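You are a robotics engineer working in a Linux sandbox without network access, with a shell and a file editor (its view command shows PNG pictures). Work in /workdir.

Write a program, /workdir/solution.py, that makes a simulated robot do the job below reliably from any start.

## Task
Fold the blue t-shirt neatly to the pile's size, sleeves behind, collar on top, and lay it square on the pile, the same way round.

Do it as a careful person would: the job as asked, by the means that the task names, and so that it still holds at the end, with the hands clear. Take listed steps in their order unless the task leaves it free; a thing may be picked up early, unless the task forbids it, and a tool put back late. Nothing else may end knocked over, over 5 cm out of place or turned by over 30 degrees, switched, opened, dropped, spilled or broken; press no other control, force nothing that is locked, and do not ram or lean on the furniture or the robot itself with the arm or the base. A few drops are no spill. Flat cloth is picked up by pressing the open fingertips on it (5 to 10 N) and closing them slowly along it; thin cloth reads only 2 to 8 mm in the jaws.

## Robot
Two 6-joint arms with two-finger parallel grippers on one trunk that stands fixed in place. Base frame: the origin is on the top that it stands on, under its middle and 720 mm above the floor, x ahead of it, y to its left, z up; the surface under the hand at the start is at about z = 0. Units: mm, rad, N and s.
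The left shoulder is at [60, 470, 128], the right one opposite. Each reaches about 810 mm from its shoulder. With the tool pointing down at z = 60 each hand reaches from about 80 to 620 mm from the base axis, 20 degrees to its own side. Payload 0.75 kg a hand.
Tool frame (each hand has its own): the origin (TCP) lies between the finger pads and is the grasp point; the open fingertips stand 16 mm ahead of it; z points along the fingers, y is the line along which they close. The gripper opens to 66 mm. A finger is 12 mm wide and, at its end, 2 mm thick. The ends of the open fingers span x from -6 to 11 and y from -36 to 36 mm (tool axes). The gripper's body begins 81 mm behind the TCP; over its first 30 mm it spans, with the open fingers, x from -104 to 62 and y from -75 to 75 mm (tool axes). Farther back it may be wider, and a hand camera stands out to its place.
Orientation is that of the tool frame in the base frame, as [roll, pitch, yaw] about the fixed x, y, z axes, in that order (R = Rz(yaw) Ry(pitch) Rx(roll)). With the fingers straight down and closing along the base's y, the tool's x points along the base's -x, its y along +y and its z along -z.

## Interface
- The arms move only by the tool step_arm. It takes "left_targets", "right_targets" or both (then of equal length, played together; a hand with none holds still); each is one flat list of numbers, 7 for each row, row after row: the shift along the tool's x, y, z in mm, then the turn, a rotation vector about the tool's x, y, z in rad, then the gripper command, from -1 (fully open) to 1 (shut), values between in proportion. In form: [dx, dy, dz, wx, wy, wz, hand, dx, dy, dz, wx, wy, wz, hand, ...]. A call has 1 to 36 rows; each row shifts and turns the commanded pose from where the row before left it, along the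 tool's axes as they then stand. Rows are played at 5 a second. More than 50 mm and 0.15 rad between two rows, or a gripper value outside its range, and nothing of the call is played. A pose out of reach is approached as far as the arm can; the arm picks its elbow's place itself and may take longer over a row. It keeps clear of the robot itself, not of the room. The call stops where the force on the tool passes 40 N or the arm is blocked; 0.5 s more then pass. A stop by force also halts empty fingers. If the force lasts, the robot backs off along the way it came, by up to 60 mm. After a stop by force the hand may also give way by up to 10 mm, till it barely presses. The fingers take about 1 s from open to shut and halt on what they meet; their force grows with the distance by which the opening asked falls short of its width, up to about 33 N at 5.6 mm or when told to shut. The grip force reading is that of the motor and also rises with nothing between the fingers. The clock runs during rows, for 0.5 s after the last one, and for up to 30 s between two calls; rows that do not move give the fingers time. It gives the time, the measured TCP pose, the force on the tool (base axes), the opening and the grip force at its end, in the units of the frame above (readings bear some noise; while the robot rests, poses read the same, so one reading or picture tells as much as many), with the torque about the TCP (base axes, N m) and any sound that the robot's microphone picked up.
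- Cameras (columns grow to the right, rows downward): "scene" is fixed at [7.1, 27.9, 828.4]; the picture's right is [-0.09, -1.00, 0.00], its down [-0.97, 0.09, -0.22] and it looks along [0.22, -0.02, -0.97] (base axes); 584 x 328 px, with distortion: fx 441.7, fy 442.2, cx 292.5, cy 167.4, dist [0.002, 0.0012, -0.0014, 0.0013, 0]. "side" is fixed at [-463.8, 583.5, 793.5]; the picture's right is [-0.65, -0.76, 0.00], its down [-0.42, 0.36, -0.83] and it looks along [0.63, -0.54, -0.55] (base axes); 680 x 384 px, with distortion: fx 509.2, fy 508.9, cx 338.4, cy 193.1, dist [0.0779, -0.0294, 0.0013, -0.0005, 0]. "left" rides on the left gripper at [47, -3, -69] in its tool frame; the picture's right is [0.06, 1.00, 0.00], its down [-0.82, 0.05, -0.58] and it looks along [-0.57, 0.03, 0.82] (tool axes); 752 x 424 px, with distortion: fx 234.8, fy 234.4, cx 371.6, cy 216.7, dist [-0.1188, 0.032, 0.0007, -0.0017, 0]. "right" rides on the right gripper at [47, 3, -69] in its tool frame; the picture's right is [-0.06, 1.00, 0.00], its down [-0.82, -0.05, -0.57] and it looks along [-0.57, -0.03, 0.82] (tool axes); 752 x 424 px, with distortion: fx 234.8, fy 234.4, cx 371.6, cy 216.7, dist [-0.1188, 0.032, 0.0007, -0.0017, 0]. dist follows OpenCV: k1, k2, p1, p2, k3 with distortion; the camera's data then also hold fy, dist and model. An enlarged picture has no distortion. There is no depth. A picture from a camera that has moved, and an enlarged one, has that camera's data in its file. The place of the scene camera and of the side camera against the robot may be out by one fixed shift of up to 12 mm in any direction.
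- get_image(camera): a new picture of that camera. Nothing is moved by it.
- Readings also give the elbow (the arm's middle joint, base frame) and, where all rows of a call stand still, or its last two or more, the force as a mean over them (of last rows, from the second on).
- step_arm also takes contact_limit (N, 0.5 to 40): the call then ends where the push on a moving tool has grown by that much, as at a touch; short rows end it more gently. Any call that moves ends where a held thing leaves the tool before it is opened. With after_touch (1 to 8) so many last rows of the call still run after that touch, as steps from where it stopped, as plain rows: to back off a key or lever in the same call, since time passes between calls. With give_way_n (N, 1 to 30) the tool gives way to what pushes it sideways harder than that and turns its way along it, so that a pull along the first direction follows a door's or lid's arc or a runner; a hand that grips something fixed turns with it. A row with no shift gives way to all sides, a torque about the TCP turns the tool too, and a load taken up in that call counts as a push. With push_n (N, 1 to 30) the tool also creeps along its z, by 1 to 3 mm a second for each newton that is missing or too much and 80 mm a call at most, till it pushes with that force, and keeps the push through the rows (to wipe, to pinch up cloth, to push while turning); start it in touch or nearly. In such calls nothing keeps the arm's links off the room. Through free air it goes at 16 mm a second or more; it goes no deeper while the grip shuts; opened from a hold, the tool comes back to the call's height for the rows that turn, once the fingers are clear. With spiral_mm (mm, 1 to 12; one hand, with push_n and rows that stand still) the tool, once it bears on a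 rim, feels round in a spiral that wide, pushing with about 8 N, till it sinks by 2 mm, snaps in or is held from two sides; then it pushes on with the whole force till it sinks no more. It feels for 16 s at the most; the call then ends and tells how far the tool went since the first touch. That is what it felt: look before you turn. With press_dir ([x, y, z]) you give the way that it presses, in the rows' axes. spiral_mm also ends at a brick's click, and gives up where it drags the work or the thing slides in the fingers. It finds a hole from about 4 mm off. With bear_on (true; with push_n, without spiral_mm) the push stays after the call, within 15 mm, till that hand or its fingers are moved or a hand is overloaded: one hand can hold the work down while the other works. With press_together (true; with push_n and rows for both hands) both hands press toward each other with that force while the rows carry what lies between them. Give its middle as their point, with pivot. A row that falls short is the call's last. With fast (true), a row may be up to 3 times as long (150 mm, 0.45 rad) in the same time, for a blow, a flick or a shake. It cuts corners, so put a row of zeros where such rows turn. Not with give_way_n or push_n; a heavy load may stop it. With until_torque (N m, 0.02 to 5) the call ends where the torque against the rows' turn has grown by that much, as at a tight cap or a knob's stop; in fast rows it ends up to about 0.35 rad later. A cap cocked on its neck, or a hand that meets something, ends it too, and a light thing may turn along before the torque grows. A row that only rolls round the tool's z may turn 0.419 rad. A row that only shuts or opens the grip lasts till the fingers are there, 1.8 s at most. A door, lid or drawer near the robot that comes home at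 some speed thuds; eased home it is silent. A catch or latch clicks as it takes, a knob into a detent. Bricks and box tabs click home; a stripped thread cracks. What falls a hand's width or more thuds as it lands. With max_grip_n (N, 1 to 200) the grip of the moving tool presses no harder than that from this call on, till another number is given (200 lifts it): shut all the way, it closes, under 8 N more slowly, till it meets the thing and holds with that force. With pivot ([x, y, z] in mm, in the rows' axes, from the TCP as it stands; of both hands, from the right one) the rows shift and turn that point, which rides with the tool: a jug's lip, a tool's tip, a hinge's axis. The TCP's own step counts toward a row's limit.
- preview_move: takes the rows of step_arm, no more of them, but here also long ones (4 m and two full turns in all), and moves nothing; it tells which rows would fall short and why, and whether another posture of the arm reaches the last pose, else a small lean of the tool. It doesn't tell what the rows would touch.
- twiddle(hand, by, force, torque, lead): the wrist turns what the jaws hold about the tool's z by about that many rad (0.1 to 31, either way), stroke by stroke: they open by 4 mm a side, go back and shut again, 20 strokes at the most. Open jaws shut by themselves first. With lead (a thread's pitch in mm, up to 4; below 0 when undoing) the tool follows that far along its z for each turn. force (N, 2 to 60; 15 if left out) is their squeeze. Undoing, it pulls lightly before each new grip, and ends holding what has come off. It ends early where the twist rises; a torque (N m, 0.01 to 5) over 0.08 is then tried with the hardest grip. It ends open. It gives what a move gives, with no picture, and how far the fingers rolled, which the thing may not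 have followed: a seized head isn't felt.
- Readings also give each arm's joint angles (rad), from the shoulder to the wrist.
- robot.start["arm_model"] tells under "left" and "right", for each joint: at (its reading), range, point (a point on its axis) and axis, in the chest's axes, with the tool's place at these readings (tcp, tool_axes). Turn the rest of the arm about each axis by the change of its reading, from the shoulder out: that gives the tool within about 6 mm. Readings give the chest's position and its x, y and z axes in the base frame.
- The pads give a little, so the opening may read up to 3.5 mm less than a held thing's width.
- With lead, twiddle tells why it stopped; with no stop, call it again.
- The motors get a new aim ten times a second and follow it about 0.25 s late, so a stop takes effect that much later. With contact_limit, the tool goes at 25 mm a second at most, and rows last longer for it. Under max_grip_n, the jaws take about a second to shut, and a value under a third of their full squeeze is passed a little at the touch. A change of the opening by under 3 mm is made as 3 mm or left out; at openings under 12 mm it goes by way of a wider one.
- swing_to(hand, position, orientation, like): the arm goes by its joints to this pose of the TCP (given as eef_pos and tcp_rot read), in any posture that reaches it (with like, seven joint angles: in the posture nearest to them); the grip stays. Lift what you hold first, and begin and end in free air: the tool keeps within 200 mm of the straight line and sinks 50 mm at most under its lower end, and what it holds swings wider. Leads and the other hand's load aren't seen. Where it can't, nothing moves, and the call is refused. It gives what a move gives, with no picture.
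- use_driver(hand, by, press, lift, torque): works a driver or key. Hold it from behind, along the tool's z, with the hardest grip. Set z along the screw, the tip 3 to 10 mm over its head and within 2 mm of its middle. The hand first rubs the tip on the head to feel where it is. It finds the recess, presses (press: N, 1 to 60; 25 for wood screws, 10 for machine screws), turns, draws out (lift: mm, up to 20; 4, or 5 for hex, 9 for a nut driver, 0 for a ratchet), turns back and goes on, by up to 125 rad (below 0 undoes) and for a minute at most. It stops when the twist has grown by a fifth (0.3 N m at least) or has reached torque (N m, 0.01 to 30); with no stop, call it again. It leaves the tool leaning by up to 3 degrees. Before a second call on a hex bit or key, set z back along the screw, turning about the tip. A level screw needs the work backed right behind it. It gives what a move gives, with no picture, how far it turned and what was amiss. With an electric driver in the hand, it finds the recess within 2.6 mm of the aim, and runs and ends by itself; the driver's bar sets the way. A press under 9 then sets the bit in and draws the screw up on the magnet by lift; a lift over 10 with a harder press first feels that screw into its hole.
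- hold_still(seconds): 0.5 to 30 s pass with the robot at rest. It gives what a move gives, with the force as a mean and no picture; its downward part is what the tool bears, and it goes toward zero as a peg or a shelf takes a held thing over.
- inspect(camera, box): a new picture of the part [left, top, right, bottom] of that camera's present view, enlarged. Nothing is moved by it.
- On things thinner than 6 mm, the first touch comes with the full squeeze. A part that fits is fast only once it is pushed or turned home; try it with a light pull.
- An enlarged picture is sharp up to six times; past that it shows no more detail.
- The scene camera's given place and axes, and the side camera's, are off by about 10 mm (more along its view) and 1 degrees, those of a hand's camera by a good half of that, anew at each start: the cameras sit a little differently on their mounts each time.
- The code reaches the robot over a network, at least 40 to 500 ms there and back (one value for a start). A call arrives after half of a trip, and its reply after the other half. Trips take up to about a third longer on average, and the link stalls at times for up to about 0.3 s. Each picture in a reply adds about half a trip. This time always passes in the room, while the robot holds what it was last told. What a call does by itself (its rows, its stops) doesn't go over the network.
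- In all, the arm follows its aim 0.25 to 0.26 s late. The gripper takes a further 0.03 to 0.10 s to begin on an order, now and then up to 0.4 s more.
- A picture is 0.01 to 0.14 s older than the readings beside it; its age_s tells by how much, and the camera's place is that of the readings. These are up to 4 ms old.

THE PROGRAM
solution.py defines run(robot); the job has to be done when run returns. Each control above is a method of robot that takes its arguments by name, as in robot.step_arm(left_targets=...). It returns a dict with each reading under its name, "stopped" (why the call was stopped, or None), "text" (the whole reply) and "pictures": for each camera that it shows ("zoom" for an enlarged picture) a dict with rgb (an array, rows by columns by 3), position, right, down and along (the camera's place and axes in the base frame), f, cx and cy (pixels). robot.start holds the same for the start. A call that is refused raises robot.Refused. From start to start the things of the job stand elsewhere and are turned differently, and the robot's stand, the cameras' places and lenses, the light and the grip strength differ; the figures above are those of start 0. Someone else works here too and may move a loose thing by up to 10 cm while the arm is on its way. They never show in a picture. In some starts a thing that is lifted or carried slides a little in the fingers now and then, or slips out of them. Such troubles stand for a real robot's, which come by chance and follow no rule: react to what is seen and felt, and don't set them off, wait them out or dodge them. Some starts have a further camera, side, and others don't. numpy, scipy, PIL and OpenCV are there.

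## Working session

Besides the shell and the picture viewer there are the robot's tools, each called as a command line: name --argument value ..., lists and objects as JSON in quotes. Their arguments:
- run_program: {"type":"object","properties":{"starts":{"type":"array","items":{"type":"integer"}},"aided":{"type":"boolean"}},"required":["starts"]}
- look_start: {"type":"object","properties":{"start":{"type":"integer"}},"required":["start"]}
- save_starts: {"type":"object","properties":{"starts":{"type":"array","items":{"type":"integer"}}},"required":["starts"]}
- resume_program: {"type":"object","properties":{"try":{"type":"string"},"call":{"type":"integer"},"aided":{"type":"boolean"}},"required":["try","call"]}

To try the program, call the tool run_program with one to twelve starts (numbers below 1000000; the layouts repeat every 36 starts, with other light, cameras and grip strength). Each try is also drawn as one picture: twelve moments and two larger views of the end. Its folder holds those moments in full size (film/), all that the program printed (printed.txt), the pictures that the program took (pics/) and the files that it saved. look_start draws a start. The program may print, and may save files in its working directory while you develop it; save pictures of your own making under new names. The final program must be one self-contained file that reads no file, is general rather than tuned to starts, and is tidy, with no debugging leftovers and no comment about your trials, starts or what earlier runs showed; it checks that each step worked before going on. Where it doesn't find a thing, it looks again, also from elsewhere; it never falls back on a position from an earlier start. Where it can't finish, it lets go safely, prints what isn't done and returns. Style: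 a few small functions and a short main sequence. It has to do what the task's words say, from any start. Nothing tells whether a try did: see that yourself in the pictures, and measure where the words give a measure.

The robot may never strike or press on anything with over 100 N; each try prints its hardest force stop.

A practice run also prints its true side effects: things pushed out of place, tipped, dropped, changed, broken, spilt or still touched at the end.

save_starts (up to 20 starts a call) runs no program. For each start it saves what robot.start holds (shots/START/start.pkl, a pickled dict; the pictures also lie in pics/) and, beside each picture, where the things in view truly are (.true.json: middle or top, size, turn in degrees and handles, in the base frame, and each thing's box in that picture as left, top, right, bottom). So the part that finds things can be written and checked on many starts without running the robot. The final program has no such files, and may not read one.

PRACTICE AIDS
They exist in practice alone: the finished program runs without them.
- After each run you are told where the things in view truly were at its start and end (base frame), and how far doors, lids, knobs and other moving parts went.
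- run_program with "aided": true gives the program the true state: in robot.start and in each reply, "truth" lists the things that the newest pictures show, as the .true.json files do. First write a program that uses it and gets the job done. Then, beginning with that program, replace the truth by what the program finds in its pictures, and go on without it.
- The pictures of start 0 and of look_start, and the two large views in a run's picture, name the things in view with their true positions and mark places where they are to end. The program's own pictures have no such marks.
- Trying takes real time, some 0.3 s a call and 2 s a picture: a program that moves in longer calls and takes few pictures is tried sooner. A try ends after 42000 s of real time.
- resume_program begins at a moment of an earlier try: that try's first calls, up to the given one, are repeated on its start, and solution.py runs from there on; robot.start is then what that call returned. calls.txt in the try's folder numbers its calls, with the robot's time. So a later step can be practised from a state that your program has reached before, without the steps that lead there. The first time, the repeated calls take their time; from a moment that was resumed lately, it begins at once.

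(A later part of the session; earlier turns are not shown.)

```bash
cd /workdir; ls runs | tail -15; ls dev
```

```text
029_start68
029_start69
029_start82
030_start100
030_start101
030_start104
030_start105
030_start113
030_start118
030_start142
030_start180
030_start75
030_start87
030_start93
030_start96
c1.py
c2.py
c3.py
c4.py
c5.py
cf.py
core.py
core_v1.py
core_v2.py
core_v3.py
core_v4.py
core_v5.py
core_v6.py
core_v7.py
core_v8.py
core_v9.py
dry.sh
e10.py
e11.py
e12.py
e2.py
e3.py
e4.py
e5.py
e6.py
e7.py
e8.py
e9.py
el.py
endv.py
er.py
exa.py
exb.py
f1.py
fake.py
first.py
fl.py
fr.py
fr2.py
g1.py
g2.py
g3.py
g4.py
g5.py
geo.py
gh.py
ghost.py
grips.py
gv.py
gw.py
h1.py
h2.py
hv.py
j1.py
k1.py
k10.py
k2.py
k3.py
k4.py
k5.py
k6.py
k7.py
k8.py
k9.py
kc.py
kin.py
lay.py
ld.py
le.py
leans.py
lib0.py
lib1.py
lv.py
ly.py
m1.py
m2.py
mk.py
mounts.pkl
o1.py
o2.py
o3.py
of.py
off.py
oldblue.py
p1.py
pk.py
pm.py
probe.py
probe2.py
pt.py
q1.py
q10.py
q11.py
q2.py
q3.py
q4.py
q5.py
q6.py
q7.py
q8.py
q9.py
r1.py
real.py
ref.pkl
see.py
seg.py
sf.py
sheet.py
show.py
sl.py
spy.py
stv.py
sv.py
sw.py
sz.py
t1.py
t2.py
t3.py
t4.py
t5.py
tops.py
tp.py
wv.py
```

```bash
cd /workdir/dev; cat core.py | sed -n 1,400p
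```

```text
"""Fold the crumpled blue t-shirt and lay it on the pile.

The shirt is lifted by its cuffs and spread, taken again at the hem and at a shoulder, laid down
to and fro so that both sides and sleeves fold behind, picked up across its middle and laid doubled
on the pile. Lengths are in mm and angles in rad, in the base frame unless a Frame is named.
"""
from collections import namedtuple
from contextlib import suppress

import cv2
import numpy as np
from scipy.ndimage import binary_dilation, binary_erosion, binary_fill_holes
from scipy.spatial.transform import Rotation

HANDS = ("left", "right")
SIDE = {"left": 1, "right": -1}
ARM_ROOT = {hand: np.array([60.0, 470 * SIDE[hand], 128]) for hand in HANDS}
REACH = 782
OPEN, SHUT, KEEP = 66, 0, np.nan

# The spread shirt: u across from its middle, v from the collar down to the hem.
HALF_SHIRT = [(0, 8), (30, 6), (53, 0), (140, 43), (247, 100), (199, 180), (157, 171), (157, 422)]
SHIRT = HALF_SHIRT + [(-u, v) for u, v in HALF_SHIRT[::-1]]
STRIP_WIDTH, STRIP_LENGTH, FOLDED_LENGTH = 182, 422, 229

# The crumpled shirt from above: u runs from the cuff at one end to the cuff at the other.
HEAP = [(238, 22), (208, 51), (195, 46), (148, 56), (112, 73), (85, 61), (61, 70), (38, 52), (37, 13),
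        (25, 5), (5, 4), (-6, -18), (8, -29), (11, -38), (-7, -83), (17, -107), (44, -97), (61, -103),
        (133, -69), (161, -84), (189, -60), (196, -46), (249, -22)]

# A place to pinch: its point on an outline, the way that the hand faces there, the hand's lean and opening,
# the part of the outline (middle, half size) by which it is found, and how far (mm, rad) it may be from a guess.
Grip = namedtuple("Grip", "name outline point facing lean jaws spot size doubt z")
CUFFS = (Grip("the first cuff", HEAP, (8, -14), (1, 0), 0.3, 50, (8, -14), (90, 100), (110, 0.15), 18),
         Grip("the second cuff", HEAP, (230, -10), (-1, 0), 0.3, 44, (230, -10), (90, 100), (110, 0.15), 8))
HEM = Grip("the hem", SHIRT, (96, 401), (0, -1), 0.25, 60, (130, 415), (85, 60), (75, 0.6), 5)
SHOULDER = Grip("the shoulder", SHIRT, (96, 36), (0, 1), 0.2, 46, (62, 8), (80, 50), (36, 0.2), 6)

# The rim of the pile's top (u, v from its middle toward the collar, z); its print is a hole in the outline.
HALF_RIM = [(0, 95, 30), (19, 96, 31), (37, 100, 32), (52, 104, 31), (64, 94, 33), (79, 89, 33), (90, 82, 33),
            (89, 44, 37), (87, 0, 39), (85, -55, 38), (83, -92, 36), (77, -104, 33), (54, -108, 33), (0, -112, 32)]
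RIM = np.array(HALF_RIM + [(-u, v, z) for u, v, z in HALF_RIM[-2::-1]], float)
HALF_PILE = [corner[:2] for corner in HALF_RIM] + [(0, -69), (21, -60), (30, -39), (21, -18), (0, -9)]
PILE = HALF_PILE + [(-u, v) for u, v in HALF_PILE[::-1]]
PILE_SIZE, RIM_LEVEL, PILE_TOP = (189, 224), 35, 42

# Views of the pile for the hand beside it and for the other: distance, slant outward and sideways, turn of the hand.
NEAR_VIEWS = [(340, 0, 0, 0), (200, 0, 0.2, -1.8), (200, -0.15, 0, 0), (200, 0, -0.25, 1.8), (340, 0, -0.2, 1.8)]
FAR_VIEWS = [(340, 0.65, -0.3, -1.8), (340, 0.9, 0, 0), (200, 0.9, -0.3, 0), (200, 0.65, 0, 1.5), (340, 0.6, 0, 1.8)]

# By how much each joint and two tilts of the tool are usually misread.
USUAL_OFFSETS = np.radians([0.9, 0.25, 0.3, 2.3, 2.3, 2.5, 0.5, 0.5])


class Trouble(Exception):
    """A step has not worked and the job cannot go on."""


# ---------------------------------------------------------------- geometry

def unit(angle):
    return np.array([np.cos(angle), np.sin(angle)])


def heading(vector):
    return np.arctan2(vector[1], vector[0])


def left_of(vector):
    return np.array([-vector[1], vector[0]])


def wrap(angle, around=0.0, period=2 * np.pi):
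    return around + (angle - around + period / 2) % period - period / 2


class Frame:
    """Axes on the table with v along angle; u lies to its right, or to its left if flip is -1."""

    def __init__(self, origin, angle, flip=1):
        self.origin, self.angle, self.flip = np.array(origin, float), angle, flip
        self.v = unit(angle)
        self.u = -flip * left_of(self.v)

    def at(self, points):
        return self.origin + np.asarray(points, float) @ [self.u, self.v]

    def inside(self, xy):
        return (np.asarray(xy) - self.origin) @ np.transpose([self.u, self.v])

    def pinned(self, point, xy, turn=0.0):
        """This frame turned and shifted so that its own point comes to lie at xy."""
        angle = self.angle + turn
        return Frame(xy - Frame((0, 0), angle, self.flip).at(point), angle, self.flip)


# ---------------------------------------------------------------- arms

def aim(xy=(KEEP, KEEP), z=KEEP, yaw=KEEP, lean=(KEEP, KEEP), jaws=KEEP):
    """A goal for one hand. It faces along yaw, closes across that, and its fingers tilt toward lean."""
    return np.array([*xy, z, yaw, *lean, jaws], float)


def tilt(lean):
    return Rotation.from_rotvec(np.asarray(lean) @ [[0, -1, 0], [1, 0, 0]])


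def orientation(lean, yaw):
    return tilt(lean) * Rotation.from_euler("yz", [np.pi, yaw])


def posture(hand, wrists):
    """For each place of the wrist: the upper arm's angle from upright and the forearm's direction."""
    arm = wrists - ARM_ROOT[hand]
    length, level = np.linalg.norm(arm, axis=1), np.linalg.norm(arm[:, :2], axis=1)
    slope, bend = np.arctan2(level, arm[:, 2]), np.arccos(np.minimum(length / 606, 1))
    return slope - bend, np.c_[arm[:, :2] * (np.sin(slope + bend) / level)[:, None], np.cos(slope + bend)]


def joints(hand, position, rotation):
    """Points and axes of the arm's six joints at a tool pose, and of two tilts of the tool itself."""
    root, (tool_x, tool_y, fingers) = ARM_ROOT[hand], rotation.apply(np.eye(3))
    wrist, tips = position - 200 * fingers, position + 16 * fingers
    forearm = posture(hand, wrist[None])[1][0]
    across = (*left_of(unit(heading(wrist - root))), 0)
    axes = np.array([(0, 0, 1), across, across, forearm, np.cross(forearm, fingers), fingers, tool_x, tool_y])
    points = np.array([root, root, wrist - 300 * forearm, wrist, wrist, wrist, tips, tips])
    return points, axes / np.linalg.norm(axes, axis=1)[:, None]


def joint_angles(hand, position, rotation):
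    """The angles of the joints that carry weight, in the order of joints()."""
    fingers = rotation.apply([0, 0, 1])
    wrist = position - 200 * fingers
    (upper_arm,), (forearm,) = posture(hand, wrist[None])
    elbow, pitch = np.arccos(forearm[2]) - upper_arm, np.arccos(forearm @ fingers)
    return np.array([heading(wrist - ARM_ROOT[hand]), upper_arm, elbow, 0, pitch, 0, 0, 0])


def trailing(angles):
    """How far each joint trails its command, going back and forth; the shoulder's way back is against the load."""
    reach = np.sin(angles[1]) + np.sin(angles[1] + angles[2])
    return np.radians([[-0.1, -0.1 - 0.42 * reach ** 2, -0.7, 0, -0.4, 0, 0, 0], [0.1, 0.5, 0.3, 0, 0.2, 0, 0, 0]])


def displaced(hand, pose, offsets):
    """The tool pose that results when the joints are turned by small offsets."""
    (position, rotation), (points, axes) = pose, joints(hand, *pose)
    turns = axes * offsets[:, None]
    return position + np.cross(turns, position - points).sum(0), Rotation.from_rotvec(turns.sum(0)) * rotation


def from_pole(points):
    """The distance from the axis of the camera pole, which leans back between the arms."""
    return np.hypot(points[..., 0] + np.interp(points[..., 2], [55, 425], [0, 117]), points[..., 1])


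def strain(hand, goal, leans):
    """How far each lean is from what the arm can do at a goal without meeting its own stand.
    A straight wrist, at which the arm may stall, counts a little too."""
    root = ARM_ROOT[hand]
    wrist, body, bulge = (goal[:3] + tilt(leans).apply((*ahead * unit(goal[3]), up))
                          for ahead, up in ((0, 200), (24, 69), (37, 56)))
    (upper_arm, forearm), fingers = posture(hand, wrist), (goal[:3] - wrist) / 200
    straightness = (forearm * fingers).sum(1)
    excess = [np.linalg.norm(wrist - root, axis=1) - 594,
              300 * (upper_arm - 1.39),
              200 * (np.cos(2.08) - straightness),
              10 * (0.27 + fingers[:, 2] - forearm[:, 2] * straightness),
              45 - ((wrist - root)[:, :2] * (1, -SIDE[hand])).max(1),
              175 - np.linalg.norm(bulge - (*root[:2], 61), axis=1),
              124 - from_pole(body),
              86 - from_pole(wrist - forearm * np.arange(0, 200, 40)[:, None, None]).min(0)]
    return np.maximum(excess, 0).sum(0)


def nearest_lean(hand, goal):
    """The goal's lean, or the nearest one that the arm can take; the fingers go level only if they must."""
    lean = goal[4:6]
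    if strain(hand, goal, lean[None])[0] > 0:
        for spacing in (0.1, 0.01):
            leans = lean + spacing * np.mgrid[-16:17, -16:17].reshape(2, -1).T
            change, flat = np.linalg.norm(leans - goal[4:6], axis=1), np.linalg.norm(leans, axis=1) - 1.3
            lean = leans[np.argmin(strain(hand, goal, leans) + change + 4 * np.maximum(flat, 0))]
    return lean


def into_reach(hand, xy, z):
    """The least level shift that brings a place within the hand's reach."""
    back, above = ARM_ROOT[hand][:2] - xy, max(z - ARM_ROOT[hand][2], 112)
    return back * max(0, 1 - np.sqrt(REACH ** 2 - above ** 2) / np.linalg.norm(back))


def tool_pose(hand, goal):
    return goal[:3], orientation(nearest_lean(hand, goal), goal[3])


def levelled(hand, goal):
    """The goal turned so that the hand faces the way it has to lean, which keeps both fingertips level."""
    lean = nearest_lean(hand, goal)
    return aim(goal[:2], goal[2], heading(lean), lean, goal[6])


class Arms:
    """Moves the hands through goals. Readings and commands differ from the real poses by the joints' offsets."""

    def __init__(self, robot):
        self.robot, self.readings = robot, robot.start
        self.goal, self.sent, self.angles, self.lead = {}, {}, {}, {}
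        self.offsets, self.mounts = {hand: np.zeros(8) for hand in HANDS}, {hand: [] for hand in HANDS}
        for hand in HANDS:
            self.take_measured(hand, self.opening(hand))

    def read_pose(self, hand):
        return np.array(self.readings[hand + "_eef_pos"]), Rotation.from_euler("xyz", self.readings[hand + "_tcp_rot"])

    def pose(self, hand):
        return displaced(hand, self.read_pose(hand), self.offsets[hand])

    def opening(self, hand):
        return self.readings[hand + "_gripper_width"]

    def holds(self, hand):
        return 1 < self.opening(hand) < 15

    def take_measured(self, hand, jaws):
        self.sent[hand], (position, rotation) = self.read_pose(hand), self.pose(hand)
        self.angles[hand], self.lead[hand] = joint_angles(hand, position, rotation), np.zeros(8)
        fingers = rotation.apply([0, 0, 1])
        lean = unit(heading(fingers)) * np.arccos(np.clip(-fingers[2], -1, 1))
        yaw = heading((tilt(lean).inv() * rotation).apply([-1, 0, 0]))
        self.goal[hand] = aim(position[:2], position[2], wrap(yaw, heading(position - ARM_ROOT[hand])), lean, jaws)

    def command(self, hand, goal):
        """The pose to send for a goal: it allows for the offsets and leads each joint the way that it moves."""
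        pose = tool_pose(hand, goal)
        angles = joint_angles(hand, *pose)
        self.lead[hand] = np.clip(self.lead[hand] + 4 * wrap(angles - self.angles[hand]), *trailing(angles))
        self.angles[hand] = angles
        return displaced(hand, pose, self.lead[hand] - self.offsets[hand])

    def true_up(self, hand):
        """Make the next move good what the hand has sagged; in height alone if the cloth may be pulling at it."""
        position, rotation = displaced(hand, self.read_pose(hand), self.lead[hand])
        if self.goal[hand][6] == SHUT:
            position[:2], rotation = self.sent[hand][0][:2], self.sent[hand][1]
        self.sent[hand] = position, rotation

    def plan(self, leg, hands, step):
        """Rows that lead the hands to the goals of one leg, each with the pose where it ends."""
        start = dict(self.goal)
        for hand in set(hands) & set(leg):
            goal = self.goal[hand] = np.where(np.isnan(leg[hand]), start[hand], leg[hand])
            goal[:2] += into_reach(hand, goal[:2], goal[2])
            goal[3] = wrap(goal[3], heading(goal[:2] - ARM_ROOT[hand][:2]))
        ways = {hand: self.goal[hand] - start[hand] for hand in hands}
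        count = max(max(np.linalg.norm(way[:3]) / leg.get("step", step), np.linalg.norm(way[3:6]) / 0.13)
                    for way in ways.values())
        for share in np.linspace(0, 1, max(int(np.ceil(count)), leg.get("rows", 1)) + 1)[1:]:
            poses = {hand: self.command(hand, start[hand] + ways[hand] * share) for hand in hands}
            steps = {hand: (position - self.sent[hand][0], (self.sent[hand][1].inv() * rotation).as_rotvec())
                     for hand, (position, rotation) in poses.items()}
            parts = 1 + int(max(max(np.linalg.norm(shift) / 49.5, np.linalg.norm(turn) / 0.149)
                                for shift, turn in steps.values()))
            for _ in range(parts):
                row = {}
                for hand, (shift, turn) in steps.items():
                    position, rotation = self.sent[hand]
                    row[hand] = [*rotation.inv().apply(shift / parts), *turn / parts,
                                 np.clip(1 - self.goal[hand][6] / 33, -1, 1)]
                    self.sent[hand] = position + shift / parts, rotation * Rotation.from_rotvec(turn / parts)
                yield row, dict(self.sent)

    def move(self, *legs, step=45, **options):
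        """Play legs like {hand: aim(...)}; a leg may also name its "step" in mm or its least number of "rows"."""
        hands = [hand for hand in HANDS if any(hand in leg for leg in legs)]
        rows = [row for leg in legs for row in self.plan(leg, hands, step)]
        for first in range(0, len(rows), 36):
            batch = rows[first:first + 36]
            targets = {hand + "_targets": [float(x) for row, _ in batch for x in row[hand]] for hand in hands}
            self.readings = self.robot.step_arm(**targets, **options)
            short = max(np.linalg.norm(self.read_pose(hand)[0] - batch[-1][1][hand][0]) for hand in hands) > 55
            if self.readings["stopped"] or short:
                for hand in hands:
                    self.take_measured(hand, self.goal[hand][6])
                raise Trouble(self.readings["stopped"] or "an arm fell short of its goal")
        for hand in hands:
            self.true_up(hand)

    def set_jaws(self, openings, **options):
        """Move the fingers in a row of their own, which lasts till they are there."""
        still = {hand: aim() for hand in openings}
        self.move(still, {hand: aim(jaws=jaws) for hand, jaws in openings.items()}, **options)

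    def rise(self, hands, z):
        low = [hand for hand in hands if self.goal[hand][2] < z]
        if low:
            self.move({hand: aim(z=z) for hand in low})

    def park(self, hands=HANDS):
        self.rise(hands, 170)
        self.move({hand: aim((215, 370 * SIDE[hand]), 320, -SIDE[hand] * np.pi / 2, (0, -0.22 * SIDE[hand]), OPEN)
                   for hand in hands})

    def let_go(self, hands, away=(0, 0)):
        """Open a little, so that the fingers do not spread the cloth, and draw them out of it."""
        goals = {hand: self.goal[hand] for hand in hands}
        self.set_jaws(dict.fromkeys(hands, 30))
        self.move(dict({hand: aim(goal[:2] + away, goal[2] + 45) for hand, goal in goals.items()}, step=25),
                  {hand: aim(z=max(130, goal[2] + 60)) for hand, goal in goals.items()})

    def put_down(self):
        holding = [hand for hand in HANDS if self.goal[hand][6] == SHUT]
        if holding:
            with suppress(Trouble):
                self.move({hand: aim(z=min(self.goal[hand][2], 90)) for hand in holding}, step=30)
            self.let_go(holding)

    def press_and_shut(self, hands, force):
        """Press the open fingertips down and shut them, a second time if the squeeze has stayed weak."""
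        down = np.mean([self.pose(hand)[1].inv().apply([0, 0, -1]) for hand in hands], 0)
        self.move(dict({hand: aim() for hand in hands}, rows=7), {hand: aim(jaws=SHUT) for hand in hands},
                  push_n=force, press_dir=(down / np.linalg.norm(down)).tolist(), max_grip_n=25)
        for hand in hands:
            self.goal[hand][2] = self.pose(hand)[0][2]
        weak = [hand for hand in hands if self.readings[hand + "_grip_force"] < 15]
        if weak:
            self.set_jaws(dict.fromkeys(weak, SHUT), max_grip_n=18)

    def pinch(self, goals, what, thickness=1, force=7, farther=3):
        """Pinch up the cloth under the goals. A grip thinner than thickness is spread out again and tried harder."""
        goals = {hand: levelled(hand, goal) for hand, goal in goals.items()}
        for attempt in range(4):
            self.move(dict(goals, rows=3), step=25)
            self.move({hand: aim(goal[:2] + unit(goal[3]) * farther * attempt) for hand, goal in goals.items()},
                      {hand: aim(z=23) for hand in goals}, step=10)
            self.press_and_shut(goals, force + 2 * attempt)
            goals = {hand: goal for hand, goal in goals.items()
                     if not self.holds(hand) or (self.opening(hand) < thickness and attempt < 2)}
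            if not goals:
                return
            self.set_jaws({hand: goal[6] for hand, goal in goals.items()})
        raise Trouble("the fingers got no hold of " + what)

    def carry(self, *legs, step=45):
        """Move, and check that every hand that held the shirt still does."""
        holding = [hand for hand in HANDS if self.goal[hand][6] == SHUT]
        self.move(*legs, step=step)
        if not all(self.holds(hand) for hand in holding):
            raise Trouble("the shirt slipped out of the fingers")


# ---------------------------------------------------------------- seeing

def project(camera, points):
    rays = np.asarray(points, float) - camera["position"]
    depth = np.maximum(rays @ camera["along"], 1e-3)
    x, y = rays @ camera["right"] / depth, rays @ camera["down"] / depth
    k1, k2, p1, p2 = camera["dist"][:4]
    r2 = np.minimum(x * x + y * y, 9)
    gain = 1 + k1 * r2 + k2 * r2 * r2
    return np.stack([camera["f"] * (x * gain + 2 * p1 * x * y + p2 * (r2 + 2 * x * x)) + camera["cx"],
                     camera["fy"] * (y * gain + p1 * (r2 + 2 * y * y) + 2 * p2 * x * y) + camera["cy"]], -1)


def blue(view):
    """+1 on the shirt and -1 off it, with the table as the measure of grey. Glare goes with what it blends into."""
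    r, g, b = np.log(view.rgb + 12).transpose(2, 0, 1)
    b, g, white = b - r, g - r, view.rgb.min(2)
    glare = white > 0.8 * np.percentile(white, 99.9)
    table = (np.abs(b + 0.12) < 0.24) & (np.abs(g - 0.42 * b) < 0.08) & (white > 50) & ~glare
    if table.any():
        b, g = b - np.percentile(b[table], 35), g - np.percentile(g[table], 35)
    shirt = binary_erosion((b > 0.33) & (g > 0.12) & (b > g), iterations=2)
    other = ~binary_fill_holes(binary_dilation(glare | ((b > 0.22) & (g > 0.06) & (b > g))))
    return np.where(cv2.watershed(np.uint8(view.rgb), np.int32(shirt + 2 * other)) == 1, 1, -1)


def pale(view):
    """Up to +1 where it is lighter and greener than round about, like the pile's top, and down to -1."""
    rgb = cv2.blur(view.rgb, (3, 3))
    light = np.log((rgb.min(2) + 20) / (265 - rgb.min(2))) + rgb @ np.float32([-1, 2, -1]) / 50
    around = np.ones([int(56 * view.camera["f"] / (view.camera["position"][2] - view.z)) | 1] * 2)
    high = cv2.dilate(np.where(view.clear, light, -9), around)
    low = cv2.erode(np.where(view.clear, light, 9), around)
    return np.clip(2 * (2 * light - high - low) / (np.abs(high - low) + 0.5), -1, 1)


def fingertips(pose, opening):
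    return pose[0] + pose[1].apply([(6, side * opening / 2, 16) for side in (-1, 1)])


def mount_error(camera, pose, opening):
    """How far a hand's camera sits from its given place, judged by where it sees the dark fingertips; [] if unclear."""
    tips = fingertips(pose, opening)
    grey, expected, offsets = np.log(camera["rgb"].mean(2, dtype=np.float32) + 20), project(camera, tips), []
    for side, tip in zip((-1, 1), expected):
        wedge = np.ones((61, 61), np.float32)
        cv2.fillPoly(wedge, [np.array([(0, 0), (60, 30), (60, 70), (18, 70), (-4, 16)]) * (side, 1) + (30, 20)], 0)
        around = cv2.getRectSubPix(grey, (121, 121), (tip[0], tip[1] + 10))
```

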